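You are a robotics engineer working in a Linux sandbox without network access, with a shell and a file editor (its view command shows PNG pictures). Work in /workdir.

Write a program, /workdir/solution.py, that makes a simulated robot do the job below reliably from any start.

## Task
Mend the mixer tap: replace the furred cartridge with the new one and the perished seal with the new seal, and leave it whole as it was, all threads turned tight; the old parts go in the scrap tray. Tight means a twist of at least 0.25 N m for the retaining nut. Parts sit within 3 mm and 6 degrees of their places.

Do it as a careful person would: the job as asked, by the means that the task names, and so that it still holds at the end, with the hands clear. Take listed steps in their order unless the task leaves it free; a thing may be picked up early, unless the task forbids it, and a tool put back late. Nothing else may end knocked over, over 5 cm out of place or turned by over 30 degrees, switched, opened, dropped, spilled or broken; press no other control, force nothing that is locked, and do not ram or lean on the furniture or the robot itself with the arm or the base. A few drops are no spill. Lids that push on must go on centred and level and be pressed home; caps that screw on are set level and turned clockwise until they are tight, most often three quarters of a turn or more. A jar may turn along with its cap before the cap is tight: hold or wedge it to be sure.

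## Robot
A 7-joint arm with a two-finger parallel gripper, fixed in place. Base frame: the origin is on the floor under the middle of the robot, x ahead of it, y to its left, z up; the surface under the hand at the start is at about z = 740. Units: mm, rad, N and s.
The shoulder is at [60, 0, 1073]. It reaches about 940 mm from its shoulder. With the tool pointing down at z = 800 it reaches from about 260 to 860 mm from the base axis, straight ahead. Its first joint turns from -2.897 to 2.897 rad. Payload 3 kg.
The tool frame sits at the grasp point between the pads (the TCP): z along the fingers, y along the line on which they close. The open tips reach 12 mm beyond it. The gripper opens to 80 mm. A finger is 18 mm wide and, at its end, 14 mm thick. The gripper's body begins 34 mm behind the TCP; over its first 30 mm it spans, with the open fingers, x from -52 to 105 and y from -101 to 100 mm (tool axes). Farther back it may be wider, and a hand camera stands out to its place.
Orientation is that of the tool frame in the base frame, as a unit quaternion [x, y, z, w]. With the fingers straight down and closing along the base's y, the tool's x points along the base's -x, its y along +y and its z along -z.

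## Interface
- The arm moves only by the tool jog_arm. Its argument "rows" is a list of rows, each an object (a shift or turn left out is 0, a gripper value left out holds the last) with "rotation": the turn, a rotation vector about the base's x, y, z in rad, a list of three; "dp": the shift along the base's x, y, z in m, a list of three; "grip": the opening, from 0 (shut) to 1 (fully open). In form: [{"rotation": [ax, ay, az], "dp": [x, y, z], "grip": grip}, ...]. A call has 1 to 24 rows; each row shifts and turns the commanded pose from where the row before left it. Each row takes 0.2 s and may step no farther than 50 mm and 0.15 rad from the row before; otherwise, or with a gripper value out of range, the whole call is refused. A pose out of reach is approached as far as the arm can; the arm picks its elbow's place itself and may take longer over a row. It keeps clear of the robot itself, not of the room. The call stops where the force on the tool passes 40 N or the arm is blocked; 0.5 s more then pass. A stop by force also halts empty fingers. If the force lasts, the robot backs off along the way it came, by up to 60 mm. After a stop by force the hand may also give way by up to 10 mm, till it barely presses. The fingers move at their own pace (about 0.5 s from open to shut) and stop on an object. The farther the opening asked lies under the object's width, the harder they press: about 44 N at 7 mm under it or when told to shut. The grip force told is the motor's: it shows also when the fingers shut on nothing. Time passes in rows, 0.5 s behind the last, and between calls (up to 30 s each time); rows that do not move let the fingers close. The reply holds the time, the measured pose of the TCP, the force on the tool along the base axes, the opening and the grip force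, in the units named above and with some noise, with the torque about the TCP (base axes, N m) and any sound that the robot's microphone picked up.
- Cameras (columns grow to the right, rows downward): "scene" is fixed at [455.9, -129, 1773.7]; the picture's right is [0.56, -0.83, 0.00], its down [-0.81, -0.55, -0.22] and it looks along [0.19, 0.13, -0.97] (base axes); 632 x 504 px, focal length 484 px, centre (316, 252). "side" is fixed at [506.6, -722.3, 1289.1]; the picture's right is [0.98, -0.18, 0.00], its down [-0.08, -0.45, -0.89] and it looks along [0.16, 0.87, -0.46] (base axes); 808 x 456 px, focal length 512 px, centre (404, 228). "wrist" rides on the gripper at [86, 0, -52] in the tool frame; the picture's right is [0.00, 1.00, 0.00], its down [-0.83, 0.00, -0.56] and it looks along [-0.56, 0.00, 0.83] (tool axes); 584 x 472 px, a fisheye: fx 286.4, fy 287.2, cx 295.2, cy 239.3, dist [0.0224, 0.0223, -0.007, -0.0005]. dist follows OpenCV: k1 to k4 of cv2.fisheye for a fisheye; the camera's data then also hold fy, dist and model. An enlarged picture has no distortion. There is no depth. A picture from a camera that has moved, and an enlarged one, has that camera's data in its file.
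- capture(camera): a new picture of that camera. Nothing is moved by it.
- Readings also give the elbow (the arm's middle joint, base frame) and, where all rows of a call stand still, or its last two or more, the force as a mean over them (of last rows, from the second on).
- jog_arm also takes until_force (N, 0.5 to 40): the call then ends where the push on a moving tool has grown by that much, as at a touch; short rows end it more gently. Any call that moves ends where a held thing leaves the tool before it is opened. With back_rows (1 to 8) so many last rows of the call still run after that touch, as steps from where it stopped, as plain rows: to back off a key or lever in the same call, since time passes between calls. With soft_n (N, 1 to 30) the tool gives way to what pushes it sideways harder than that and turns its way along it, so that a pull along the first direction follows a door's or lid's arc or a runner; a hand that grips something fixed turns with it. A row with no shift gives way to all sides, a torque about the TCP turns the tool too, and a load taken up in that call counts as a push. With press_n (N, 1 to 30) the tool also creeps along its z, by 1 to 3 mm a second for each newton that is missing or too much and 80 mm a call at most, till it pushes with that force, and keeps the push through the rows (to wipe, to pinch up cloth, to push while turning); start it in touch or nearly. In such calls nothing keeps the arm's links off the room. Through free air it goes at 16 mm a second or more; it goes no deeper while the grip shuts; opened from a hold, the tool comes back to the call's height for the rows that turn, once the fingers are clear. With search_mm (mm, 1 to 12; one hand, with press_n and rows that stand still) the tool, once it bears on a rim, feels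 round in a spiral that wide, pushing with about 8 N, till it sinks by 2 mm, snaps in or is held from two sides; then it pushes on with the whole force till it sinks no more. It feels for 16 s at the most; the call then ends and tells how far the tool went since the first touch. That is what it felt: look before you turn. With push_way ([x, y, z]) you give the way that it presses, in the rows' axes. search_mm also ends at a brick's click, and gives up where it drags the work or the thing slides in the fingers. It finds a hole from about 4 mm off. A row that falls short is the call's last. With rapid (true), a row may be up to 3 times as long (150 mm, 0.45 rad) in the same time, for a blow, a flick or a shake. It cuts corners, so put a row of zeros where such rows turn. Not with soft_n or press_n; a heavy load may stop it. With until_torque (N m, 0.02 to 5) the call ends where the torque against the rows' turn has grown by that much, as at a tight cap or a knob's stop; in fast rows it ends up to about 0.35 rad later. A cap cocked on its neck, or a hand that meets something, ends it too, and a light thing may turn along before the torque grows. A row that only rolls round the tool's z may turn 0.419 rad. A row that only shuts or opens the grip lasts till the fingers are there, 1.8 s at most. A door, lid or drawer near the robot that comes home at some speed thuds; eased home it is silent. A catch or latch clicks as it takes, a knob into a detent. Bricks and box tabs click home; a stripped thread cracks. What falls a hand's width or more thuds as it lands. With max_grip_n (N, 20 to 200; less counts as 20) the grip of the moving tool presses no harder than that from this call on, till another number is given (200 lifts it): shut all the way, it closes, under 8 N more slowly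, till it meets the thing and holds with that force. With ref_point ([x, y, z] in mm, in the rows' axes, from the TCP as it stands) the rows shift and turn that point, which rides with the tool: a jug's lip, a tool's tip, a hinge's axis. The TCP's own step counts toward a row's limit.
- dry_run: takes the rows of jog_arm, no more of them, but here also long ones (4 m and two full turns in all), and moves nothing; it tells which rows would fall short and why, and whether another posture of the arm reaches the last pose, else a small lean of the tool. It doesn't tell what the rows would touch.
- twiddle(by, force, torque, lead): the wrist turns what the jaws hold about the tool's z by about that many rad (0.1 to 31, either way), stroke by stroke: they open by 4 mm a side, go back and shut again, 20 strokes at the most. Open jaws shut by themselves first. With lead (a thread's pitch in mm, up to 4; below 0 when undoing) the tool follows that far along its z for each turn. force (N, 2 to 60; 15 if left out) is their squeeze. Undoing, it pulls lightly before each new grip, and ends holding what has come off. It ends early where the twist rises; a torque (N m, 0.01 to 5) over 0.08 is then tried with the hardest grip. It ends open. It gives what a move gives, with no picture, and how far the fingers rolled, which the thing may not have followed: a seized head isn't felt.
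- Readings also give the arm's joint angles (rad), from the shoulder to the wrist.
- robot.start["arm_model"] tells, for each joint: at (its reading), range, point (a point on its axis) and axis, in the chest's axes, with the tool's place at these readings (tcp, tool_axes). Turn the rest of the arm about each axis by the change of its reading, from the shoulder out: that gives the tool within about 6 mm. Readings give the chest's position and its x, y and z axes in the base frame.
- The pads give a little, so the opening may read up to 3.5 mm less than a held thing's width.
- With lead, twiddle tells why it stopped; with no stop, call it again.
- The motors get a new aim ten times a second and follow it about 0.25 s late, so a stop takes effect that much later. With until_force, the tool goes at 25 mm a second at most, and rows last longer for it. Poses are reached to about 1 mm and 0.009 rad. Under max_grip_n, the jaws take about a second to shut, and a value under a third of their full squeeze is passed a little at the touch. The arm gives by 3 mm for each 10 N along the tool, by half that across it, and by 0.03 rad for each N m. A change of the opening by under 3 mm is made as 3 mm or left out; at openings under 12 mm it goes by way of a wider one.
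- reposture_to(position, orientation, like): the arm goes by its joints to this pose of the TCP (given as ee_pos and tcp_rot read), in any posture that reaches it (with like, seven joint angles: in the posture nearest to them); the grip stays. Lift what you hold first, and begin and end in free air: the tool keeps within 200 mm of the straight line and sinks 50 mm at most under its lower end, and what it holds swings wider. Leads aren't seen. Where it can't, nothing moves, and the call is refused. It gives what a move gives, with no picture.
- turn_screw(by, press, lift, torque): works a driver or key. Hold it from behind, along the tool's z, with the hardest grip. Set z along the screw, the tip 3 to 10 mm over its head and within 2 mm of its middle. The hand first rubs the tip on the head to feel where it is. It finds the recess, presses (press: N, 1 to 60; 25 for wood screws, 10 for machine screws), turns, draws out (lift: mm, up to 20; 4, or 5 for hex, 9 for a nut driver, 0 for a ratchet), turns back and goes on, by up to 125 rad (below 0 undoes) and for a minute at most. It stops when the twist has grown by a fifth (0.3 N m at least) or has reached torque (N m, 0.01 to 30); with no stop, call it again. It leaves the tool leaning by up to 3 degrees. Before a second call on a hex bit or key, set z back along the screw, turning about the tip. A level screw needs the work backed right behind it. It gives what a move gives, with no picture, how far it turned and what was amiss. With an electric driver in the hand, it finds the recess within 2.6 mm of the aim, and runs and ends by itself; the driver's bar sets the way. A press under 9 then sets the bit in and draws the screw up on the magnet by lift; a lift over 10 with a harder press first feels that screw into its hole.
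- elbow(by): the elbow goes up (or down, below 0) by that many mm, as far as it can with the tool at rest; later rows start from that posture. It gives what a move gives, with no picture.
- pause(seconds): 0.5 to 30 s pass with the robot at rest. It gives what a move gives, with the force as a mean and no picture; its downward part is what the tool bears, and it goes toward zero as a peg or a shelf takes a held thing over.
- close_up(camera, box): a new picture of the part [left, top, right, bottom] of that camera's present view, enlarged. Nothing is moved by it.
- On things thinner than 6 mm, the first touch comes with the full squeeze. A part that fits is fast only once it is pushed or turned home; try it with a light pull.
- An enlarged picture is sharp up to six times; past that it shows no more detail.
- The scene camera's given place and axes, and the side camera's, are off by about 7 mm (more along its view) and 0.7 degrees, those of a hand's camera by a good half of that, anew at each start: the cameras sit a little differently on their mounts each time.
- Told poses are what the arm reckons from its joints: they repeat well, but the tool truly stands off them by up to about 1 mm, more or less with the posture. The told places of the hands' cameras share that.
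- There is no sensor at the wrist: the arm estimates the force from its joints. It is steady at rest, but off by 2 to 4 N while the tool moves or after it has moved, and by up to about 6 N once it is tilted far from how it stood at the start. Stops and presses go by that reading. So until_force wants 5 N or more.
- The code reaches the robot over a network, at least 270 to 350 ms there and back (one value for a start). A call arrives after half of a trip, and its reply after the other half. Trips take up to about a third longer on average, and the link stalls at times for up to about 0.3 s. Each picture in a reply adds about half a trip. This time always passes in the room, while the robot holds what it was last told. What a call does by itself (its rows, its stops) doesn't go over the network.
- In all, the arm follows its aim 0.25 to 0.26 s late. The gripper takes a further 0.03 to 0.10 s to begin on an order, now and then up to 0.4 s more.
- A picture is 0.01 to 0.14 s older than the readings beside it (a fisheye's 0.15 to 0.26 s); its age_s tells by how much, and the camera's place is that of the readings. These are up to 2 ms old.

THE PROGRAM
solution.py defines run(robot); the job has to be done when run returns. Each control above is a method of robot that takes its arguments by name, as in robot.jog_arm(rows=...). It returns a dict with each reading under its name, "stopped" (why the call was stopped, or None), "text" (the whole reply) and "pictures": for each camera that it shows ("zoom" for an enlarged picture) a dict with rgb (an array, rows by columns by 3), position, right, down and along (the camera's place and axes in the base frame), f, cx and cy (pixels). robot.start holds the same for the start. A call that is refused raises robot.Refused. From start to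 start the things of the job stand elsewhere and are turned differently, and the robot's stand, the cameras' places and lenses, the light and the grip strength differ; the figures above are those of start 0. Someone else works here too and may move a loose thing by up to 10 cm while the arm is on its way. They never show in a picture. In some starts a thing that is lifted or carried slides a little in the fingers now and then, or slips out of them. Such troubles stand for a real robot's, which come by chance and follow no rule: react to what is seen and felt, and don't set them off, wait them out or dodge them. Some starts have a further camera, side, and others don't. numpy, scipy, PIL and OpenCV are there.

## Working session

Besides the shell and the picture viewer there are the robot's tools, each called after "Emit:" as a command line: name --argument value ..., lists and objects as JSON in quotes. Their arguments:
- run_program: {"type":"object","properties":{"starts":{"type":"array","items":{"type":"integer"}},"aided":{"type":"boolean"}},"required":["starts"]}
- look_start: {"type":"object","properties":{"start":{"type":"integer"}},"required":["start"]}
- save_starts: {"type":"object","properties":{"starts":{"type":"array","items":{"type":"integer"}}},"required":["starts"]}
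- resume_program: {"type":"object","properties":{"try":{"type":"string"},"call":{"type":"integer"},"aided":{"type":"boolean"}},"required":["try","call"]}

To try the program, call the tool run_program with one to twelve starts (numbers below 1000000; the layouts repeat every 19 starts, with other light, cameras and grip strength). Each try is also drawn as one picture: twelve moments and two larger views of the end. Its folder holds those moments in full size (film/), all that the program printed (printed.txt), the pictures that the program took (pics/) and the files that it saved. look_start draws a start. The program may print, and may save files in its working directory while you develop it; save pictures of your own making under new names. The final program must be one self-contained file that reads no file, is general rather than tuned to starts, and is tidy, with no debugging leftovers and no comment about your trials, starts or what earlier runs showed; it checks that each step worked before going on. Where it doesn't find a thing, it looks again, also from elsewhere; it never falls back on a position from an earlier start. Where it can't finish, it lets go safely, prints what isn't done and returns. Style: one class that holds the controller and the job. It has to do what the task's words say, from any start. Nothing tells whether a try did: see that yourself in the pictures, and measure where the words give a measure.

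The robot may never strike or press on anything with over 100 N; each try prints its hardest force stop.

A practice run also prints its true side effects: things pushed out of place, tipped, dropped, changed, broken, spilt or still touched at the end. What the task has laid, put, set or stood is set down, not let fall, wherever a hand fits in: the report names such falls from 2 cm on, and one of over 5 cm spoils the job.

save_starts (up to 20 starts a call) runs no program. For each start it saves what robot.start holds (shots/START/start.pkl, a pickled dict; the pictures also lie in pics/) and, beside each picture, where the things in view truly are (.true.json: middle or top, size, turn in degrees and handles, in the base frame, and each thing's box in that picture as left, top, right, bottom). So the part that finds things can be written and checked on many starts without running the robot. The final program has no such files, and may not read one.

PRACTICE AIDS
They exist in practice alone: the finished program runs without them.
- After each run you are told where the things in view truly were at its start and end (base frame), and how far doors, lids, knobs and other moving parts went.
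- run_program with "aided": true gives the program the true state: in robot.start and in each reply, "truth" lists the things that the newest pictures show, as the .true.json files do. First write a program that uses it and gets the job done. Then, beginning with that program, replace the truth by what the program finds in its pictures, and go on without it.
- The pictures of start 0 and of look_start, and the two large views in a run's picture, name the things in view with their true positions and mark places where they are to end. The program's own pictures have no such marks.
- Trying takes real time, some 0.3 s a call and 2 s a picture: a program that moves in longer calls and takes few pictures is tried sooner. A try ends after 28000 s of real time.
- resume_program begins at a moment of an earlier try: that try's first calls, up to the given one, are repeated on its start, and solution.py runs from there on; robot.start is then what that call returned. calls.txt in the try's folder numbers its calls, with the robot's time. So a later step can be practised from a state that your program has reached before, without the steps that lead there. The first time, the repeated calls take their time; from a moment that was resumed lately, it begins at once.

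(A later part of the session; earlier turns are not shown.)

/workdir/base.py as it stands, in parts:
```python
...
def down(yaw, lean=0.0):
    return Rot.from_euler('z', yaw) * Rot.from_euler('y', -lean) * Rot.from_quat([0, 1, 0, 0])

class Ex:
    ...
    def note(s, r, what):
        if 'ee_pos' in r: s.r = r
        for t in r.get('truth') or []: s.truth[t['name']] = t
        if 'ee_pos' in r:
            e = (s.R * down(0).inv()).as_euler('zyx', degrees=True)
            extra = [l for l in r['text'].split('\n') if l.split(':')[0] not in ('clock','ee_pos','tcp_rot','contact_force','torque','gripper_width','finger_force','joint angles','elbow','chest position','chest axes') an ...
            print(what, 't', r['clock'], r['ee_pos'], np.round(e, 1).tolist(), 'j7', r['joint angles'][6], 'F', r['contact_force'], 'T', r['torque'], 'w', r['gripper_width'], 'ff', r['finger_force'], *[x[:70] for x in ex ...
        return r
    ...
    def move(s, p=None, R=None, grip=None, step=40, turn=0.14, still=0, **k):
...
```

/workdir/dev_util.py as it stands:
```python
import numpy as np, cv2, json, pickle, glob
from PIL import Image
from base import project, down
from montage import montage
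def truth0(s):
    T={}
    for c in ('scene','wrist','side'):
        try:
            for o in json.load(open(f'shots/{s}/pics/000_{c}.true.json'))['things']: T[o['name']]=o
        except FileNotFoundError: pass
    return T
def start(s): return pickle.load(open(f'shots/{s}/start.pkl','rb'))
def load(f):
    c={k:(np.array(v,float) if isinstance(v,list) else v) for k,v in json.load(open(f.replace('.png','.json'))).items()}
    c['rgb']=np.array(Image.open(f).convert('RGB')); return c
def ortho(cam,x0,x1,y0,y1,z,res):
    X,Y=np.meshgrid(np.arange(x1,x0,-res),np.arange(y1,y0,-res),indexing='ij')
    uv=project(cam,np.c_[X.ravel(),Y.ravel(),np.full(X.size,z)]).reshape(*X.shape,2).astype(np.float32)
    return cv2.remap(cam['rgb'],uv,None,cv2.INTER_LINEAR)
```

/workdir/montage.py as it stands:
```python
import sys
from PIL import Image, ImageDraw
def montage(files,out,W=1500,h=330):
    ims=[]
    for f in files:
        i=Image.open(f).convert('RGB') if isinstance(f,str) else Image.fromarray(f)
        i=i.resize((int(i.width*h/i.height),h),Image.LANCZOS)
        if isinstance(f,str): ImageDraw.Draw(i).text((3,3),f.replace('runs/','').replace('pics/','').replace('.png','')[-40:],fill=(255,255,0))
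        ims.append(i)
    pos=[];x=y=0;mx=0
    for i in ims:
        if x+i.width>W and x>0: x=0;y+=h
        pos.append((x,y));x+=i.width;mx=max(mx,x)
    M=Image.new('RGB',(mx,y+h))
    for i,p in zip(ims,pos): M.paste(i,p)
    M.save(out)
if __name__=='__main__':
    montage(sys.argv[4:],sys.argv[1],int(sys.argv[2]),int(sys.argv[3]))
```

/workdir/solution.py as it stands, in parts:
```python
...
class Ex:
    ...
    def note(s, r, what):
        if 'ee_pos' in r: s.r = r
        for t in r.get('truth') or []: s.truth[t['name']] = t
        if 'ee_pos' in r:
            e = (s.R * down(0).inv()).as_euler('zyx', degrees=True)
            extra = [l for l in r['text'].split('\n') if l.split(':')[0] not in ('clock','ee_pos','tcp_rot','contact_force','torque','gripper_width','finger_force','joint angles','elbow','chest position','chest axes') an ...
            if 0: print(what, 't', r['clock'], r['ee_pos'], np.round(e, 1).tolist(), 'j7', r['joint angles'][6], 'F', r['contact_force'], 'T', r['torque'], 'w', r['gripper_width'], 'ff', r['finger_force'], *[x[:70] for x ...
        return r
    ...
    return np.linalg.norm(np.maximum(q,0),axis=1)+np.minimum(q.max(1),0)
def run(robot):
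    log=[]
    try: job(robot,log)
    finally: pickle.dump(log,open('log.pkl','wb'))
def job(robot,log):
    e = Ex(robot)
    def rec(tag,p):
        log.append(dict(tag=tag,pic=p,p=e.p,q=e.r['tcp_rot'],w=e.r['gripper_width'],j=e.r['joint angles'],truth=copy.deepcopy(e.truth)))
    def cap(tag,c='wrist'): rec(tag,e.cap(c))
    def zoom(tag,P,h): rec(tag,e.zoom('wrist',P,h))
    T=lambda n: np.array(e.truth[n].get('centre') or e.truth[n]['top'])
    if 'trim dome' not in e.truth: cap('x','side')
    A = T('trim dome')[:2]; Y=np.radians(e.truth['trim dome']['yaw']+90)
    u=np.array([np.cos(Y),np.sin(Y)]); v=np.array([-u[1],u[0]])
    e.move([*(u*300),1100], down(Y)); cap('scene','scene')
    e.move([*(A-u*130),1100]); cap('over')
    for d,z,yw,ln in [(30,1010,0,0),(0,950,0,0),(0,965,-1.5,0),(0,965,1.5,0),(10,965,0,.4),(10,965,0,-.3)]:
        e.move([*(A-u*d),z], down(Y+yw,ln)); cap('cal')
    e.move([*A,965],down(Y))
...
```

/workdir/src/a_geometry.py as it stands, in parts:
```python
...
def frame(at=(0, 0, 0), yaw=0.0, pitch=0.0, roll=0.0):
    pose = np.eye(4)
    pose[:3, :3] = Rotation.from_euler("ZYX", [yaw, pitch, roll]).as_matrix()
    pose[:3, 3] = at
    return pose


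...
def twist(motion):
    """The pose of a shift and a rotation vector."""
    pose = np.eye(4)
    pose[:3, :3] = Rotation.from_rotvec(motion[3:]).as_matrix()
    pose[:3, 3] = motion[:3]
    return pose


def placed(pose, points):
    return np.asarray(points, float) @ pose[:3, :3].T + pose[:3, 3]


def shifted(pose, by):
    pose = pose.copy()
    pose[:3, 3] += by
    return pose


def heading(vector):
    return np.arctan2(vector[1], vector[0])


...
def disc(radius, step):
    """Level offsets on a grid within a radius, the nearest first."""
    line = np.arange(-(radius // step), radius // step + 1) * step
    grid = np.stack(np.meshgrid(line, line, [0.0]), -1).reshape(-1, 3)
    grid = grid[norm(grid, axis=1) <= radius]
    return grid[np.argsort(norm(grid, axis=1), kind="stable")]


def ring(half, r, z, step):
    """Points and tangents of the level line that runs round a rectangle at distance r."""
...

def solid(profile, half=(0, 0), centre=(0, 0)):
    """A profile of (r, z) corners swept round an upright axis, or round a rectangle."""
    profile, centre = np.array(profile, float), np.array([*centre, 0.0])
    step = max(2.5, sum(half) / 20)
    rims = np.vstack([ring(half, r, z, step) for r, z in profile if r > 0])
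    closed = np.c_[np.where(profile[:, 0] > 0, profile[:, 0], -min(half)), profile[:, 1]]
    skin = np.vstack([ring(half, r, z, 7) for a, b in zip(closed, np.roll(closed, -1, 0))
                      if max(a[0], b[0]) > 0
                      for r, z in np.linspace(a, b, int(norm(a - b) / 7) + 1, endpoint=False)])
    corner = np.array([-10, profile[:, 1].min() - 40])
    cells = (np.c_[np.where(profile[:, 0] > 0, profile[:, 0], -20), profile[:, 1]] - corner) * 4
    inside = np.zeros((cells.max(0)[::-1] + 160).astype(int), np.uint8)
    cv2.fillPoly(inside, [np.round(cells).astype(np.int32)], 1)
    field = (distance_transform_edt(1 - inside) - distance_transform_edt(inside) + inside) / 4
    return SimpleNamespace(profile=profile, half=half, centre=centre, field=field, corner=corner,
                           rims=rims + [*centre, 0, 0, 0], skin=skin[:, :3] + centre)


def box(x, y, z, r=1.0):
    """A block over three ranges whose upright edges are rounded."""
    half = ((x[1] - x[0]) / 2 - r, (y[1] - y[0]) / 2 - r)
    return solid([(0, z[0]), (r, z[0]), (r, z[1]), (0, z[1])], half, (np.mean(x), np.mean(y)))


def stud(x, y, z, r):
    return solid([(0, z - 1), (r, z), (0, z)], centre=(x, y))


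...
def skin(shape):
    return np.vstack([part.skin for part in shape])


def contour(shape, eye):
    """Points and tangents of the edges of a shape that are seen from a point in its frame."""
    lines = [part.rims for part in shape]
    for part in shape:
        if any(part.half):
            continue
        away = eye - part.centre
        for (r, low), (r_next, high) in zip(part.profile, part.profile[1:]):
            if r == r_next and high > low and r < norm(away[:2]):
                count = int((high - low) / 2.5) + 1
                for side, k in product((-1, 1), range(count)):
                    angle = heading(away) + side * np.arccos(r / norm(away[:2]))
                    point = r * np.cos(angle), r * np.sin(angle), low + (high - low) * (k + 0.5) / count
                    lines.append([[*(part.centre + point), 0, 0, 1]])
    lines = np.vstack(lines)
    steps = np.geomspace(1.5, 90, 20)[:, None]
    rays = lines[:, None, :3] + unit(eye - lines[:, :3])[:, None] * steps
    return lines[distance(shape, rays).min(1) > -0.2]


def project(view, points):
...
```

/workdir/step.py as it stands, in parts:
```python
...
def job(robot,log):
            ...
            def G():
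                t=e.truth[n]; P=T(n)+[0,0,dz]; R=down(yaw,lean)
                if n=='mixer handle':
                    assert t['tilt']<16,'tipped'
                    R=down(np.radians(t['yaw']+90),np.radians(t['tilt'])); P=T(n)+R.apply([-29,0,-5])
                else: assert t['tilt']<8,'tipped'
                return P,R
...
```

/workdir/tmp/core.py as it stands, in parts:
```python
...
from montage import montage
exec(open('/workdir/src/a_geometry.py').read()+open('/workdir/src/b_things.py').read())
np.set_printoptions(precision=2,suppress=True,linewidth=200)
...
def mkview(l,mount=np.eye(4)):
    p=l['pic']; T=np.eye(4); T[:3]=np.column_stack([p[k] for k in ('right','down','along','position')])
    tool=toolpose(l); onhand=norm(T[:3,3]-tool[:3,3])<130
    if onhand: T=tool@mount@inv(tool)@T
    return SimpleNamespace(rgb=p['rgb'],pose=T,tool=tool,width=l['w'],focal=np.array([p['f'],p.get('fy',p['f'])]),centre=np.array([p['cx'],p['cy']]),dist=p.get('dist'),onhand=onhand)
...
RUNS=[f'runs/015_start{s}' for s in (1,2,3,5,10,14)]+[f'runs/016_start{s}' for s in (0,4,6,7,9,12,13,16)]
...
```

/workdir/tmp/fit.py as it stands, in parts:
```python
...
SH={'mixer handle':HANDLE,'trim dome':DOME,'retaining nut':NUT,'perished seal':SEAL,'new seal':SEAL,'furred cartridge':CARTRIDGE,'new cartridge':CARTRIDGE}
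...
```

```bash
cd /workdir && cat > tmp/col.py <<'E'
from fit import *
from collections import defaultdict
M=pickle.load(open('tmp/mounts.pkl','rb')); D=pickle.load(open('tmp/zooms.pkl','rb')); G={}; S=defaultdict(list)
def hsv(rgb,g): return cv2.cvtColor(cv2.GaussianBlur(rgb.astype(np.float32),(0,0),1)/g.astype(np.float32),cv2.COLOR_RGB2HSV)
def samp(n,pts,T,v,g):
    uv=project(v,placed(T,pts)).round().astype(int); uv=uv[((uv>=0)&(uv<v.rgb.shape[1::-1])).all(1)]
    h=hsv(v.rgb,g)[uv[:,1],uv[:,0]]; h[:,0]=(h[:,0]+40)%360-40
    if len(h): S[n].append(np.percentile(h,[25,50,75],axis=0).T.ravel())
for r in RUNS:
    L=pickle.load(open(r+'/log.pkl','rb')); l=[l for l in L if l['tag']=='over'][0]; v=mkview(l,M[r][0])
    g=G[r]=np.median(v.rgb[v.rgb.max(2)>20],0); T=l['truth']
    samp('plate',[(x,y,8) for x in range(-30,30,5) for y in (-60,-50,50,60)],M[r][1],v,g)
    for n,sh in (('scrap tray',TRAY),('spares block',BLOCK)):
        if n in T: samp(n,skin(sh),frame([*T[n]['centre'][:2],740],np.radians(T[n]['yaw'])),v,g)
    samp('table',disc(100,20),M[r][1]@frame([-250,0,0]),v,g)
    if 'tap leaflet' in T:
        t=T['tap leaflet']; samp('card',disc(80,10)+[90,0,0],frame([*t['centre'][:2],740],np.radians(t['yaw']+90))@frame([-94,0,2],0,-1.065),v,g)
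    samp('newcart',ring((0,0),6,-18,2)[:,:3],frame(T['new cartridge']['centre']),v,g)
    samp('newseal',ring((0,0),11.5,2,2)[:,:3],frame(T['new seal']['centre']),v,g)
    for l in L:
        if l['tag'].startswith('held'):
            n=l['tag'][5:]; sk=skin(SH[n]); c=(sk.max(0)+sk.min(0))/2
            pts=ring((0,0),11.5,1,2)[:,:3] if 'seal' in n else ring((0,0),6,-18,2)[:,:3] if 'cart' in n else (sk-c)*.8
            samp('held '+n,pts,frame(l['truth'][n]['centre'],heading(M[r][1][:,0])),mkview(l,M[r][0]),g)
for r,n,views,T,s in D:
    sk=skin(SH[n]); c=(sk.max(0)+sk.min(0))/2
    for v in views: samp(n,ring((0,0),11.5,3,2)[:,:3] if 'seal' in n else (sk-c)*.8+c,T,v,G[r])
for n,a in S.items():
    a=np.array(a); print(f'{n:24s}',len(a),' | '.join(f'{a[:,3*k].min():.2f} [{a[:,3*k+1].min():.2f} {a[:,3*k+1].max():.2f}] {a[:,3*k+2].max():.2f}' for k in range(3)))
print(list(G.values()))
E
python3 tmp/col.py
```

```text
plate                    14 209.77 [210.33 211.98] 213.15 | 0.44 [0.45 0.49] 0.51 | 0.61 [0.65 0.72] 0.76
spares block             12 25.91 [28.82 30.51] 31.54 | 0.41 [0.47 0.52] 0.58 | 0.73 [0.96 1.06] 1.18
table                    14 211.40 [212.89 222.73] 224.90 | 0.06 [0.07 0.10] 0.10 | 1.06 [1.17 1.30] 1.49
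card                     10 18.16 [32.84 93.04] 135.93 | 0.01 [0.02 0.04] 0.07 | 0.92 [1.25 1.33] 1.53
newcart                  14 217.90 [218.14 221.87] 224.10 | 0.08 [0.23 0.76] 0.80 | 0.66 [0.75 1.31] 1.51
newseal                  14 5.75 [6.92 9.73] 12.25 | 0.65 [0.67 0.72] 0.74 | 1.03 [1.09 1.26] 1.29
held mixer handle        7 41.94 [44.84 49.60] 54.34 | 0.09 [0.11 0.13] 0.16 | 0.38 [0.45 0.66] 0.88
held trim dome           7 40.71 [44.03 50.41] 59.49 | 0.04 [0.10 0.14] 0.16 | 0.40 [0.53 0.67] 0.86
held retaining nut       7 38.13 [41.13 42.17] 43.06 | 0.75 [0.80 0.86] 0.92 | 0.44 [0.65 0.78] 0.92
held perished seal       6 27.33 [30.18 32.95] 35.37 | 0.25 [0.27 0.36] 0.41 | 0.16 [0.19 0.34] 0.50
held furred cartridge    5 44.58 [44.86 47.20] 47.55 | 0.34 [0.34 0.37] 0.37 | 0.68 [0.69 1.04] 1.06
scrap tray               10 44.71 [45.15 46.09] 46.43 | 0.70 [0.76 0.83] 0.85 | 0.90 [1.13 1.24] 1.40
held new cartridge       2 217.78 [217.95 218.53] 218.61 | 0.76 [0.76 0.76] 0.77 | 1.01 [1.02 1.06] 1.06
held new seal            1 2.50 [3.06 3.06] 3.34 | 0.78 [0.82 0.82] 0.86 | 0.55 [0.60 0.60] 0.94
mixer handle             16 37.78 [40.52 223.24] 226.42 | 0.02 [0.03 0.17] 0.22 | 0.57 [0.63 1.99] 3.09
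trim dome                16 32.98 [41.76 56.92] 143.64 | 0.03 [0.05 0.22] 0.43 | 0.39 [0.51 0.87] 1.11
retaining nut            14 40.41 [41.01 42.69] 42.99 | 0.74 [0.76 0.85] 0.86 | 0.80 [0.83 1.26] 1.44
perished seal            14 26.58 [27.73 32.28] 33.48 | 0.22 [0.24 0.28] 0.28 | 0.69 [0.70 0.87] 0.89
furred cartridge         10 41.92 [43.16 46.15] 46.97 | 0.32 [0.34 0.38] 0.42 | 0.59 [0.74 1.20] 1.62
[array([102.,  96.,  86.]), array([107.,  98.,  86.]), array([92., 86., 81.]), array([107., 103.,  93.]), array([90., 86., 78.]), array([95., 90., 82.]), array([109., 101.,  92.]), array([100.,  96.,  86.]), array([94., 91., 81.]), array([106.,  96.,  89.]), array([77., 77., 66.]), array([86., 80., 73.]), array([85., 83., 77.]), array([88., 87., 82.])]
```

```bash
cd /workdir && python3 - <<'E'
b=open('base.py').read().replace("            print(what,","            if 0: print(what,")
open('solution.py','w').write(b+'''
def run(robot):
    e=Ex(robot)
    e.move([420,40,880],down(1.57),grip=40)
    for l in (0,.45,.7,1.0,-.6,-.85,-1.1):
        e.move([420,40,850]); r=e.move(R=down(1.57,l))
        low=max(15,105*np.sin(l)-34*np.cos(l),-52*np.sin(l)-34*np.cos(l))
        e.move([420,40,740+low+8]); F0=e.r['contact_force']
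        r=e.move([420,40,740+low-25],step=2,until_force=6)
        print(l,round(low,1),(e.p-[420,40,740]).round(1),F0,r['contact_force'],r['joint angles'],(r['stopped'] or '')[:12],'reach' in r['text'])
    e.move([420,40,850]); e.move(R=down(0))
    rng=np.random.default_rng(0)
    for k in range(5):
        g=np.array([600,150,900])+rng.uniform(-40,40,3); e.move(g); o=[]
        for i in range(4):
            err=g-e.p; o.append(err.round(1).tolist()); e.move(e.c+err)
        print(o,np.degrees((e.R*down(0).inv()).as_rotvec()).round(1))
''')
E
```

```text
(no output)
```

Emit:
run_program --starts '[0]' --aided true

```text
start 0: the program ran to its end; ended at 85 s after 56 calls; force stops 0; side effects: none; picture: runs/017_start0/film.png
truly, at the start (base frame, mm): new cartridge middle [637.0, -55.0, 776.0], turned 141.0 degrees; new seal middle [639.0, -239.0, 765.0], turned -99.0 degrees; trim dome middle [738.0, 40.0, 873.0], turned -90.0 degrees; mixer handle middle [709.0, 40.0, 902.0], turned -90.0 degrees; scrap top [763.0, 310.0, 744.0], turned -92.0 degrees; spares block middle [643.0, -211.0, 753.0], turned -99.0 degrees
truly, at the end (base frame, mm): new cartridge middle [637.0, -55.0, 776.0], turned 141.0 degrees; new seal middle [639.0, -239.0, 765.0], turned -99.0 degrees; trim dome middle [738.0, 40.0, 873.0], turned -90.0 degrees; mixer handle middle [709.0, 40.0, 902.0], turned -90.0 degrees; scrap top [763.0, 310.0, 744.0], turned -92.0 degrees; scrap tray middle [763.0, 310.0, 754.0], turned -92.0 degrees; tap leaflet middle [943.0, -34.0, 873.0], turned -81.0 degrees; spares block middle [643.0, -211.0, 753.0], turned -99.0 degrees
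0 15 [ 0.3 -0.1 12.4] [0.6, 0.6, 0.4] [0.8, 0.3, 1.8] [0.194, 0.349, -0.019, 2.768, 0.257, 0.026, -1.651] stopped in r False
0.45 15.1 [ 0.1 -0.1 15.1] [-0.4, -0.8, 0.5] [-0.2, -1.4, 0.6] [0.36, 0.361, -0.276, 2.623, 1.379, 0.557, -2.803] stopped in r False
0.7 41.6 [-0.1 -0.7 23.4] [-0.3, -1.2, 0.1] [-1.2, -2.5, -0.3] [0.274, 0.382, -0.34, 2.597, 1.37, 0.841, -2.901] stopped in r False
1.0 70.0 [-0.1  0.6 54.9] [-2.2, -2.1, 0.2] [-3.7, -1.6, 0.5] [0.147, 0.405, -0.386, 2.553, 1.293, 1.199, -2.957] stopped in r False
-0.6 15 [ 0.1 -0.1 15. ] [0.6, 0.7, 0.6] [-0.2, 0.9, 3.1] [0.339, 0.38, -0.08, 2.578, -1.045, 0.642, -0.312] stopped in r False
-0.85 16.6 [ 0.3 -0.1 14.8] [1.2, 0.6, 0.7] [0.7, 1.3, 1.1] [0.398, 0.466, -0.012, 2.489, -1.044, 0.925, -0.22] stopped in r False
-1.1 30.9 [-0.4  0.  25.5] [-0.4, -0.8, 1.2] [-0.8, -0.7, 0.3] [0.464, 0.553, 0.026, 2.396, -1.014, 1.204, -0.176] stopped in r False
[[0.5, -0.0, 0.4], [-0.4, -0.1, -0.0], [-0.5, -0.3, -0.3], [0.7, 0.3, -0.3]] [-0.1  0.2  0.1]
[[0.5, -0.4, -0.4], [-0.5, 0.7, 1.0], [0.2, -0.3, -0.6], [0.0, -0.3, -0.7]] [-0.1  0.2  0.1]
[[-0.4, 0.1, 0.1], [0.1, -0.1, -0.0], [0.1, -0.1, 0.1], [0.1, -0.1, 0.1]] [-0.1  0.2  0.1]
[[0.1, -0.8, 0.1], [0.1, 0.3, 0.6], [-0.1, 0.3, -0.6], [-0.1, -0.1, 0.7]] [-0.1  0.2  0.1]
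[[0.3, -0.3, 0.5], [0.2, -0.5, 0.3], [-0.5, 0.3, -0.7], [-0.2, 0.2, 0.4]] [-0.1  0.2  0.1]
```

```bash
cd /workdir && python3 - <<'E'
s=open('src/a_geometry.py').read()
s=s.replace('def solid(profile, half=(0, 0), centre=(0, 0)):','def solid(profile, half=(0, 0), centre=(0, 0), grain=7):')
s=s.replace('ring(half, r, z, 7) for a','ring(half, r, z, grain) for a').replace('int(norm(a - b) / 7) + 1','int(norm(a - b) / grain) + 1')
s=s.replace('''def box(x, y, z, r=1.0):
    """A block over three ranges whose upright edges are rounded."""
    half = ((x[1] - x[0]) / 2 - r, (y[1] - y[0]) / 2 - r)
    return solid([(0, z[0]), (r, z[0]), (r, z[1]), (0, z[1])], half, (np.mean(x), np.mean(y)))
''','''def box(x, y, z, grain=7):
    half = (np.ptp(x) / 2 - 1, np.ptp(y) / 2 - 1)
    return solid([(0, z[0]), (1, z[0]), (1, z[1]), (0, z[1])], half, (np.mean(x), np.mean(y)), grain)
''')
s=s.replace("steps = np.geomspace(1.5, 90, 20)[:, None]","steps = np.r_[1.5:46:2.2, 50:200:14][:, None]")
open('src/a_geometry.py','w').write(s)
E
cat > src/b_things.py <<'E'
def thing(name, shape, colour, patch, rests=((0, 0),), **more):
    """A thing: `patch` is the least area of its colour, `rests` the (pitch, roll) it can lie at."""
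    points = skin(shape)
    middle, half = (points.max(0) + points.min(0)) / 2, np.ptp(points, axis=0) / 2
    size = norm(points - middle, axis=1).max()
    step = max(3, size / 25)
    is_round = not any(shape[0].half)
    poses = []
    for pitch, roll in rests:
        count = 1 if is_round and abs(np.sin(pitch)) < 0.1 else int(2.6 * size / step)
        for yaw in np.linspace(0, 2 * np.pi, count, endpoint=False):
            pose = frame(yaw=yaw, pitch=pitch, roll=roll) @ frame(-middle)
            poses.append(shifted(pose, -UP * placed(pose, points)[:, 2].min()))
    return SimpleNamespace(name=name, shape=shape, colour=colour, patch=patch, skin=points,
                           middle=middle, half=half, size=size, step=step, round=is_round,
                           rests=poses, pose=None, **more)


def middle_of(item):
    return placed(item.pose, item.middle)


UP = np.array([0.0, 0.0, 1.0])
STILL = {"dp": [0, 0, 0]}
OPEN = 80
FOUND = 0.5  # the least share of a thing's edges that has to show in a picture

# Hue (degrees, from -40) and saturation, with the table taken as grey.
COLOURS = {"red": (-15, 18, 0.45, 1), "wood": (20, 38, 0.35, 0.7), "yellow": (34, 56, 0.55, 1),
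           "khaki": (36, 58, 0.22, 0.62), "brown": (10, 46, 0.15, 0.62), "blue": (195, 240, 0.28, 1),
           "grey": (-40, 320, 0, 0.33)}

# Shapes, each in its own frame: the origin is the middle of its foot.
CARTRIDGE = [solid([(0, 0), (11, 0), (12.4, 1.5), (12.4, 36), (8.4, 36), (8.4, 48.2),
                    (4, 48.2), (4, 71.2), (0, 72)])]
SEAL = [solid([(9, 0.6), (13.8, 0.6), (13.8, 4.4), (9, 4.4)])]
NUT = [solid([(16.9, 0.6), (19.25, 0.6), (19.25, 19.6), (9.1, 19.6), (9.1, 16), (16.9, 16)])]
DOME = [solid([(20.85, 1.2), (23.3, 1.2), (23.3, 23.5), (20.95, 27.9), (9.55, 29), (9.55, 24),
               (20.85, 22)])]
DOTS = np.array([(11.2, -6, 22.2), (11.2, 6, 22.2)])  # the handle's blue and red marks
HANDLE = [box((-77.5, 19.6), (-19, 19), (15.6, 21.7)),
          solid([(4.5, 0.3), (11.2, 0.3), (11.2, 15.6), (4.5, 15.6)]), *(stud(*dot, 2) for dot in DOTS)]
SCREWS = np.array([(x, y, 8.5) for x in (-42, 42) for y in (-66, 66)])
NECK_TOP, STEM_TOP = 129, 166
BODY = [box((-24, 24), (-24, 24), (7, 117.5)), box((-119, -24), (-20.5, 20.5), (92, 114)),
        solid([(13.3, 117.5), (16, 117.5), (16, NECK_TOP), (13.3, NECK_TOP)])]
TAP = [box((-55, 55), (-79.5, 79.5), (0, 7)), *(stud(*screw, 3.7) for screw in SCREWS), *BODY]
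TRAY = [solid([(0, 0), (8, 0), (13, 27.5), (10, 27.5), (6, 4), (0, 4)], (52, 42))]
PEG = (28, 0, 23)  # where the new seal sits on the spares block
BLOCK = [box((-60, 60), (-30, 30), (0, 13)), stud(-27, 0, 13, 13.5),
         solid([(0, 13), (7.5, 13), (7.5, 27), (0, 27)], centre=PEG[:2])]
LEAFLET = [box((0, 302), (-210, 210), (-2, 0), 20)]

# The hand in the tool frame, and the finger that stands on the side of +y when shut.
PALM = [box((-24, 24), (y, y + 51), (-60, -34), 9) for y in (-102, -51, 0, 51)]
HAND = skin([*PALM, box((-32, 32), (-102, 102), (-100, -60), 16), box((-52, -20), (-22, 22), (-100, -45), 12),
             box((66, 77), (-16, 16), (-44, -34)), box((66, 90), (-16, 16), (-54, -44)),
             box((20, 104), (-16, 16), (-80, -54), 12),
             solid([(0, -260), (50, -260), (50, -100), (0, -100)], grain=22)])
FINGER = [box((-9, 9), (0, 14), (-10, 12), 5), box((-10, 10), (2, 26), (-34, -10))]
FINGER_SKIN = skin(FINGER)
WRIST = skin([solid([(0, -65), (40, -65), (70, -30), (70, 30), (40, 65), (0, 65)], grain=22)])


E
cat > src/c_init.py <<'E'
class TapMender:
    """The controller and the job. A step that fails raises RuntimeError and is tried anew."""

    def __init__(self, robot):
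        self.robot = robot
        self.reading = robot.start
        self.aim = self.tool  # the commanded pose, from which the next rows count
        self.opening = OPEN
        self.held = None
        self.hold = None  # the held part's pose in the tool frame
        self.mount = np.eye(4)  # how the hand camera sits off its told place
        self.drift = {}  # how far the fixed cameras do
        self.grey = {}  # the table's colour in each camera
        self.table = 740.0

        model = robot.start["arm_model"]
        joints = np.array(model["point"])
        self.shoulder = joints[1] + robot.start["chest position"]
        self.arm_length = norm(joints[3] - joints[1]) + norm(joints[4] - joints[3])
        self.wrist_back = (model["tcp"] - joints[4]) @ model["axis"][6]
        self.wrist_aside = norm(np.cross(model["tcp"] - joints[4], model["axis"][6]))
        self.roll_range = model["range"][6]

        # seat: the height of a part's foot in the tap. grips: where it can be held, each as
        # the height on its axis, its width there and the level that the tips must stay above.
        quarter = np.pi / 2
        any_way = ((0, 0), (quarter, 0), (np.pi, 0))
        cartridge = dict(rests=any_way[:2], seat=94, grips=[(50, 16.5, 38), (62, 8, 50), (22, 25, 8)])
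        seal = dict(seat=130, grips=[(2.5, 27.5, 0.3)])
        self.handle = thing("handle", HANDLE, "grey", 1200, seat=151, grips=[(16, 39, 3)],
                            rests=((-0.23, 0), (0, np.pi), (0, 1.08), (0, -1.08)))
        self.dome = thing("trim dome", DOME, "grey", 600, any_way, seat=118, grips=[(14, 47, 7)])
        self.nut = thing("retaining nut", NUT, "yellow", 300, any_way, seat=120, grips=[(10, 38.5, 4.5)])
        self.old_seal = thing("perished seal", SEAL, "brown", 100, **seal)
        self.new_seal = thing("new seal", SEAL, "red", 100, **seal)
        self.old_cartridge = thing("furred cartridge", CARTRIDGE, "khaki", 250, **cartridge)
        self.new_cartridge = thing("new cartridge", CARTRIDGE, "blue", 100, **cartridge)
        self.tap = thing("tap", TAP, "blue", 4000)
        self.tray = thing("scrap tray", TRAY, "yellow", 6000)
        self.block = thing("spares block", BLOCK, "wood", 2500)
        self.leaflet = thing("leaflet", LEAFLET, "grey", 0, ((-1.065, 0),))
        self.parts = [self.handle, self.dome, self.nut, self.old_seal, self.old_cartridge,
                      self.new_cartridge, self.new_seal]
        self.things = [self.tap, self.leaflet, self.tray, self.block, *self.parts]

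E
cat > src/d_vision.py <<'E'
    # ---- Pictures

    def look(self, camera="wrist"):
        picture = self.robot.capture(camera=camera)["pictures"][camera]
        rgb = picture["rgb"]
        self.grey.setdefault(camera, np.median(rgb[rgb.max(2) > 20], axis=0))
        return self.view(picture, camera)

    def look_closely(self, point, radius):
        """An enlarged picture of the room round a point, by the hand camera."""
        lens = SimpleNamespace(**{**vars(self.lens), "pose": self.tool @ self.lens.pose})
        half = np.clip(radius * lens.focal[0] / norm(point - lens.pose[:3, 3]), 45, 225)
        limit = np.array(lens.rgb.shape[1::-1])
        centre = np.clip(project(lens, point), half, limit - half)
        corners = [int(value) for value in (*(centre - half), *(centre + half))]
        return self.view(self.robot.close_up(camera="wrist", box=corners)["pictures"]["zoom"], "wrist")

    def view(self, picture, camera):
        """A picture with its camera's corrected pose, its colours and its edges (u, v, normal)."""
        pose = np.eye(4)
        pose[:3] = np.column_stack([picture[key] for key in ("right", "down", "along", "position")])
        if camera == "wrist":
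            pose = self.tool @ self.mount @ inv(self.tool) @ pose
        rgb = np.asarray(picture["rgb"], np.float32)
        smooth = cv2.GaussianBlur(rgb, (0, 0), 1.3 if picture["f"] > 700 else 0.8)
        hsv = cv2.cvtColor(smooth / np.float32(self.grey[camera]), cv2.COLOR_RGB2HSV)
        red, green, blue = np.moveaxis(np.log(smooth + 25), 2, 0)
        layers = np.dstack([(red + green + blue) / 3, (red - green) / 2, (green - blue) / 2]) * 2500
        du, dv = cv2.Sobel(layers, -1, 1, 0), cv2.Sobel(layers, -1, 0, 1)
        strongest = (du ** 2 + dv ** 2).argmax(2)[..., None]
        du, dv = (np.take_along_axis(slope, strongest, 2)[..., 0] for slope in (du, dv))
        grain = np.median(np.hypot(du, dv)[rgb.max(2) > 8])
        v, u = np.nonzero(cv2.Canny(np.int16(du), np.int16(dv), 2.6 * grain, 4.5 * grain, L2gradient=True))
        return SimpleNamespace(
            camera=camera, rgb=rgb, pose=shifted(pose, self.drift.get(camera, 0)),
            focal=np.array([picture["f"], picture.get("fy", picture["f"])]),
            centre=np.array([picture["cx"], picture["cy"]]),
            dist=picture["dist"] if picture.get("model") == "fisheye" else None,
            tool=self.tool, width=self.width, hue=(hsv[..., 0] + 40) % 360 - 40, saturation=hsv[..., 1],
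            edges=np.c_[u, v, np.arctan2(dv[v, u], du[v, u])])

    def evidence(self, item, view, raised=False):
        """What a view offers for one thing, without what other things cover or explain."""
        covers = []
        if view.camera == "wrist":
            covers = [(PALM, view.tool)] + [(FINGER, view.tool @ frame(yaw=turn) @ frame((0, view.width / 2, 0)))
                                            for turn in (0, np.pi)]
        if not raised:
            others = [self.tap, self.leaflet, *self.parts]
            covers += [(BODY if other is self.tap else other.shape, other.pose) for other in others
                       if other is not item and other.pose is not None]
        hidden = np.ones(view.hue.shape, np.uint8)
        hidden[2:-2, 2:-2] = 0
        for shape, pose in covers:
            for piece in shape:
                points = placed(pose, piece.skin)
                points = points[placed(inv(view.pose), points)[:, 2] > 5]
                for strip in np.array_split(points[np.argsort(points @ pose[:3, 1])], 1 + len(points) // 300):
                    if len(strip) > 2:
                        cv2.fillConvexPoly(hidden, cv2.convexHull(np.int32(project(view, strip))), 1)
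        hue_from, hue_to, least, most = COLOURS[item.colour]
        coloured = np.uint8((view.hue >= hue_from) & (view.hue <= hue_to) & (hidden == 0)
                            & (view.saturation >= least) & (view.saturation <= most))
        edges = view.edges[sampled(hidden, view.edges) == 0]
        gaps = np.ones((12, *hidden.shape), np.float32)
        for index, gap in enumerate(gaps):
            u, v, _ = edges[abs(np.sin(edges[:, 2] - index * np.pi / 12)) < 0.3].astype(int).T
            gap[v, u] = 0
            gap[:] = cv2.distanceTransform(np.uint8(gap), cv2.DIST_L2, 3).clip(0, 999)
        return SimpleNamespace(**{**vars(view), "edges": edges}, hidden=hidden, gaps=gaps,
                               coloured=cv2.dilate(coloured, np.ones((3, 3))))

    # ---- Matching shapes to pictures

    @staticmethod
    def trace(item, pose, seen):
        """A thing's edge points, their pixels and normals, and how the pixels follow a shift."""
        lines = contour(item.shape, placed(inv(pose), seen.pose[:3, 3]))
        points = placed(pose, lines[:, :3])
        pixels = project(seen, points)
        along = project(seen, placed(pose, lines[:, :3] + 0.1 * lines[:, 3:])) - pixels
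        follow = np.stack([project(seen, points + step) - pixels for step in np.eye(3)], -1)
        return points, pixels, heading(along.T) + np.pi / 2, follow

    @staticmethod
    def colour_fit(item, seen, pixels):
        share = sampled(seen.coloured, pixels).sum(-1) / (1 + (sampled(seen.hidden, pixels) == 0).sum(-1))
        return np.minimum(1, share / (0.6 if item.colour == "grey" else 0.25))

    def slide(self, item, pose, seen, offsets, tolerance):
        """The best (score, pose) among shifted copies of a pose."""
        _, pixels, normals, follow = self.trace(item, pose, seen)
        some = np.linspace(0, len(pixels) - 1, 90).astype(int)
        pixels = pixels[some] + np.einsum("nij,kj->kni", follow[some], offsets)
        gaps = sampled(seen.gaps, pixels, np.round(normals[some] * 12 / np.pi).astype(int) % 12)
        near = 1 / (1 + (gaps / max(1.5, tolerance * scale(seen, pose[:3, 3]))) ** 2)
        scores = np.where(sampled(seen.hidden, pixels), 0.35, near).mean(1) * self.colour_fit(item, seen, pixels)
        return scores.max(), shifted(pose, offsets[scores.argmax()])

    def settle(self, item, pose, views, slack, axes=np.eye(3)):
        """Draws a pose onto the edges, as far as six allowances let it; gives (score, pose)."""
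        middle = placed(pose, item.middle)
        stiffness = np.diag(1 / np.square(slack))
        total = np.zeros(6)
        for tolerance in item.step * np.array([1, 0.8, 0.6, 0.4, 0.3, 0.2, 0.15, 0.15, 0.25]):
            matrix, pull, score, count = stiffness.copy(), -stiffness @ total, 0, 0
            for seen in views:
                points, pixels, normals, follow = self.trace(item, pose, seen)
                zoom = scale(seen, middle)
                reach = max(1.2, tolerance * zoom)
                edges = seen.edges[(abs(seen.edges[:, :2] - pixels.mean(0)) < np.ptp(pixels, axis=0)).all(1)]
                if len(edges) == 0:
                    return 0, pose
                keys = [np.c_[at / reach, 1.5 * np.cos(2 * angle), 1.5 * np.sin(2 * angle)]
                        for at, angle in ((edges[:, :2], edges[:, 2]), (pixels, normals))]
                gaps, nearest = cKDTree(keys[0]).query(keys[1])
                shown = sampled(seen.hidden, pixels) == 0
                weights = np.exp(-gaps ** 2 / 2) * shown
                across = np.c_[np.cos(normals), np.sin(normals)] / zoom
                misses = ((edges[nearest, :2] - pixels) * across).sum(1)
                slopes = np.einsum("ni,nij->nj", across, follow)
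                slopes = np.c_[slopes @ axes, np.cross(points - middle, slopes) @ axes]
                trust = weights * (zoom / reach) ** 2 / 10
                matrix += slopes.T @ (slopes * trust[:, None])
                pull += slopes.T @ (misses * trust)
                score += weights.sum() * self.colour_fit(item, seen, project(seen, placed(pose, item.skin)))
                count += shown.sum() + 0.3 * (~shown).sum()
            step = np.linalg.solve(matrix, pull)
            total += step
            pose = frame(middle) @ twist(np.r_[axes @ step[:3], axes @ step[3:]]) @ frame(-middle) @ pose
            middle = placed(pose, item.middle)
        return score / count, pose

    def match(self, item, seen, poses, offsets, slack=(8, 8, 8, 0.2, 0.2, 0.2), axes=np.eye(3)):
        """The best (score, pose) near any of some poses, shifted by any of some offsets."""
        guesses = sorted((self.slide(item, pose, seen, offsets, 0.7 * item.step) for pose in poses),
                         key=lambda guess: -guess[0])
        return max((self.settle(item, pose, [seen], slack, axes) for _, pose in guesses[:4]),
                   key=lambda result: result[0])

    def match_resting(self, item, seen, place):
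        """The best (score, pose) of a thing that lies, any way it can, about a place."""
        loose = any(item is part for part in self.parts)
        slack = (8, 8, 8, 0.2, 0.2, 0.2) if loose else (30, 30, 2, 0.003, 0.003, 0.2)
        poses = [shifted(rest, place) for rest in item.rests]
        return self.match(item, seen, poses, disc(13 * item.step, item.step), slack)

    def scan(self, item, view, place, radius):
        """Yields the poses at which a wide view seems to show a thing on the table round a place."""
        seen = self.evidence(item, view)
        v, u = np.nonzero(seen.coloured)
        patches, edges = cKDTree(np.c_[u, v]), cKDTree(seen.edges[:, :2])
        tiles = []
        for offset in disc(radius, 18 * item.step):
            tile = np.array([*place[:2], self.table]) + offset
            pixel, zoom = project(seen, tile + 15 * UP), scale(seen, tile)
            window = max(item.size, 40) * zoom
            area = patches.query_ball_point(pixel, window, return_length=True) / zoom ** 2
            length = edges.query_ball_point(pixel, window, return_length=True) / zoom
            if area >= item.patch and length > 3 * item.size and norm(tile[:2]) > 230:
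                tiles.append((norm(offset) - 150 * min(area / (item.patch + 1), 2), tile))
        tried = []
        for _, tile in sorted(tiles, key=lambda entry: entry[0]):
            score, pose = self.match_resting(item, seen, tile)
            if score > 0.7 * FOUND:
                tile = np.array([*placed(pose, item.middle)[:2], self.table])
                score, pose = self.match_resting(item, seen, tile)
                if score > 0.85 * FOUND and all(norm(tile - other) > 20 for other in tried):
                    tried.append(tile)
                    self.last_score = score
                    yield pose

E
cat >> src/a_geometry.py <<'E'
def scale(view, point):
    """Pixels to the mm at a point."""
    return view.focal[0] / norm(point - view.pose[:3, 3])


def sampled(image, pixels, *layer):
    u, v = (np.clip(pixels[..., i] + 0.5, 0, image.shape[-1 - i] - 1).astype(int) for i in (0, 1))
    return image[(*layer, v, u)]


E
cat > tmp/off.py <<'E'
import sys,time,pickle; sys.path.insert(0,'/workdir')
from montage import montage
from dev_util import truth0,start
from PIL import Image
exec(''.join(open(f'/workdir/src/{n}.py').read() for n in ('a_geometry','b_things','c_init','d_vision')))
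np.set_printoptions(precision=2,suppress=True,linewidth=200)
class Off(TapMender):
    tool=np.eye(4); width=80
    def load(s,l,camera=None):
        T=np.eye(4); T[:3,:3]=Rotation.from_quat(l['q']).as_matrix(); T[:3,3]=l['p']; s.tool=T; s.width=l['w']
        p=l['pic']; camera=camera or ('wrist' if norm(p['position']-T[:3,3])<130 else 'scene')
        s.grey.setdefault(camera,np.median(p['rgb'][p['rgb'].max(2)>20],axis=0)); return s.view(p,camera)
    def reset(s):
        s.grey={}; s.mount=np.eye(4); s.drift={}
        for t in s.things: t.pose=None
    def by(s,n): return {t.name:t for t in s.things}[{'mixer handle':'handle','tap leaflet':'leaflet'}.get(n,n)]
    def draw(s,item,pose,view,o=None,c=(0,255,0)):
        o=view.rgb.astype(np.uint8) if o is None else o
        for u,v in s.trace(item,pose,view)[1]: cv2.circle(o,(int(u*16),int(v*16)),14,c,-1,cv2.LINE_AA,4)
        return o
t0=time.time(); m=Off(SimpleNamespace(start=start(0)))
RUNS=[f'runs/015_start{s}' for s in (1,2,3,5,10,14)]+[f'runs/016_start{s}' for s in (0,4,6,7,9,12,13,16)]
M=pickle.load(open('tmp/mounts.pkl','rb'))
E
cat > tmp/t1.py <<'E'
from off import *
print(m.shoulder,m.arm_length,m.wrist_back,m.wrist_aside,len(HAND),len(FINGER_SKIN),[(t.name,len(t.rests),len(t.skin)) for t in m.things])
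for r in RUNS:
    L=pickle.load(open(r+'/log.pkl','rb')); m.reset(); T={}
    for l in L[::-1]: T.update(l['truth'])
    v=m.load([l for l in L if l['tag']=='scene'][0]); t0=time.time()
    p=next(m.scan(m.tap,v,[600,0],700),None)
    print(r,'tap',None if p is None else (round(m.last_score,2),p[:3,3]-M[r][1][:3,3],round(heading(p[:,0]),2)),round(time.time()-t0,1))
    m.mount=M[r][0]; m.tap.pose=M[r][1]; m.table=M[r][1][2,3]
    for q in m.parts[:5]: q.pose=shifted(m.tap.pose,UP*q.seat)
    v=m.load([l for l in L if l['tag']=='over'][0])
    for n in ('tap leaflet','scrap tray','spares block','new cartridge'):
        t=m.by(n); t0=time.time(); t.pose=next(m.scan(t,v,placed(m.tap.pose,[220 if t is m.leaflet else 0,0,0]),480),None)
        print('    ',n,None if t.pose is None else (round(float(m.last_score),2),middle_of(t)-T[n]['centre'] if n in T else 0),round(time.time()-t0,1),end=';')
    print()
E
python3 tmp/t1.py | sed 's/array//g;s/np.float64//g'
```

```text
[  59.9   -0.1 1072.9] 719.2186938230287 207.0021 88.07369158951833 1702 270 [('tap', 65, 2165), ('leaflet', 65, 846), ('scrap tray', 65, 1120), ('spares block', 58, 628), ('handle', 180, 368), ('trim dome', 25, 236), ('retaining nut', 20, 171), ('perished seal', 1, 44), ('furred cartridge', 33, 176), ('new cartridge', 33, 176), ('new seal', 1, 44)]
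runs/015_start1 tap ((0.48), ([-12.64,  -6.61,   1.11]), (-0.01)) 1.8
     tap leaflet (0.63, ([-22.74,  -2.68,  -1.12])) 1.0;     scrap tray (0.76, ([-3.18, -1.08, -1.79])) 0.6;     spares block (0.8, ([-0.75,  0.26, -0.74])) 0.6;     new cartridge (0.59, ([ 13.51, -23.94, -27.04])) 1.6;
runs/015_start2 tap ((0.45), ([ 5.08, -4.3 ,  0.42]), (-0.01)) 1.3
     tap leaflet (0.62, ([-21.05,  -1.66,  -0.89])) 0.7;     scrap tray (0.77, ([-0.15, -2.4 , -1.35])) 0.6;     spares block (0.77, ([-1.19, -0.44, -0.43])) 1.1;     new cartridge (0.66, ([ 1.39, -2.69, -1.5 ])) 0.9;
runs/015_start3 tap ((0.46), ([ 1.06, 12.38, -1.09]), (0.0)) 1.6
     tap leaflet (0.77, ([-19.61,   0.45,   0.97])) 0.7;     scrap tray (0.72, ([ 0.53, -2.2 ,  0.44])) 0.5;     spares block (0.82, ([1.25, 0.36, 1.02])) 0.6;     new cartridge (0.66, ([ 3.94, -1.78,  0.35])) 1.3;
runs/015_start5 tap ((0.45), ([  5.21, -13.03,  -0.1 ]), (0.0)) 1.5
     tap leaflet (0.79, ([-22.19,   0.26,   1.47])) 0.7;     scrap tray (0.73, ([-2.82, -2.71,  0.81])) 0.6;     spares block (0.8, ([-0.43,  0.61,  1.26])) 0.6;     new cartridge (0.67, ([-1.19,  0.71,  1.17])) 1.3;
runs/015_start10 tap ((0.49), ([9.58, 7.34, 0.3 ]), (0.01)) 1.5
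     tap leaflet (0.62, ([-19.01,   1.11,   1.12])) 0.7;     scrap tray (0.75, ([ 2.07, -0.58,  0.78])) 0.5;     spares block (0.77, ([ 0.24, -0.09,  1.51])) 0.6;     new cartridge (0.64, ([ 2.76, -0.96,  0.76])) 1.4;
runs/015_start14 tap ((0.49), ([7.38, 3.69, 1.24]), (-0.78)) 1.9
     tap leaflet (0.77, ([-17.41,  11.15,   0.85])) 0.7;     scrap tray (0.72, ([-2.39, -2.56, -0.15])) 0.6;     spares block (0.77, ([-1.25, -0.86,  0.44])) 0.6;     new cartridge (0.6, ([ 2.19, -3.44,  0.07])) 1.8;
runs/016_start0 tap ((0.46), ([  3.2 , -12.25,   0.33]), (-0.01)) 1.4
     tap leaflet (0.79, ([-21.39,  -4.11,   0.83])) 1.0;     scrap tray (0.76, ([-1.72, -1.58, -0.71])) 0.9;     spares block (0.79, ([ 0.09, -0.9 ,  0.42])) 0.6;     new cartridge (0.43, ([ 53.21, 135.38, -21.98])) 0.9;
runs/016_start4 tap ((0.45), ([-11.36,  24.68,  -0.55]), (0.0)) 1.5
     tap leaflet (0.63, ([-16.61,  -6.19,  -0.06])) 0.7;     scrap tray (0.76, ([-0.62, -0.44,  0.14])) 0.6;     spares block (0.75, ([3.4 , 0.44, 0.93])) 0.7;     new cartridge (0.43, ([  7.57, 351.23, -23.26])) 1.3;
runs/016_start6 tap ((0.48), ([-6.93,  7.98, -0.54]), (0.01)) 2.2
     tap leaflet (0.73, ([-19.67,   2.45,   1.44])) 0.8;     scrap tray (0.76, ([ 0.75, -2.66,  1.09])) 0.5;     spares block (0.77, ([-0.49, -0.8 ,  1.83])) 0.7;     new cartridge (0.63, ([ 1.29, -2.85,  0.94])) 1.3;
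runs/016_start7 tap ((0.48), ([2.26, 2.06, 1.39]), (0.01)) 1.4
     tap leaflet (0.74, ([-21.84,  -3.22,   0.66])) 0.7;     scrap tray (0.69, ([ 0.6 , -3.28, -0.18])) 0.6;     spares block (0.79, ([ 0.47, -0.16,  0.5 ])) 0.6;     new cartridge (0.56, ([ 24.53, -18.36, -25.06])) 1.1;
runs/016_start9 tap ((0.47), ([ 0.83,  0.73, -0.26]), (0.0)) 1.5
     tap leaflet (0.69, ([-21.14,  -2.  ,   0.74])) 0.7;     scrap tray (0.72, ([-2.35, -0.12,  0.75])) 0.6;     spares block (0.78, ([-0.13, -0.14,  0.94])) 0.7;     new cartridge (0.64, ([ 2.77, -1.8 ,  0.22])) 1.6;
runs/016_start12 tap ((0.5), ([ 0.46, -0.23,  0.11]), (-0.01)) 1.5
     tap leaflet (0.56, ([-16.16,  -7.14,   0.33])) 0.7;     scrap tray (0.68, ([ 2.1 , -0.95,  0.69])) 0.6;     spares block (0.79, ([ 2.63, -0.7 ,  1.13])) 1.1;     new cartridge (0.64, ([ 4.25, -0.94,  0.31])) 1.3;
runs/016_start13 tap ((0.49), ([-11.09,   8.69,   0.36]), (0.0)) 1.5
     tap leaflet (0.72, ([-21.71,   4.28,   0.35])) 0.7;     scrap tray (0.75, ([-0.96, -0.45, -0.06])) 0.5;     spares block (0.44, ([15.51, 51.35,  0.51])) 0.6;     new cartridge (0.64, ([ 0.74, -2.03, -0.7 ])) 1.8;
runs/016_start16 tap ((0.46), ([-8.2 , 10.19,  0.02]), (0.0)) 2.2
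     tap leaflet (0.83, ([-22.33,   0.  ,   0.94])) 0.7;     scrap tray (0.76, ([-2.92, -1.02, -0.01])) 0.6;     spares block (0.8, ([-0.81, -0.41,  0.83])) 1.8;     new cartridge (0.44, ([-49.93, 279.26, -22.05])) 0.8;
```

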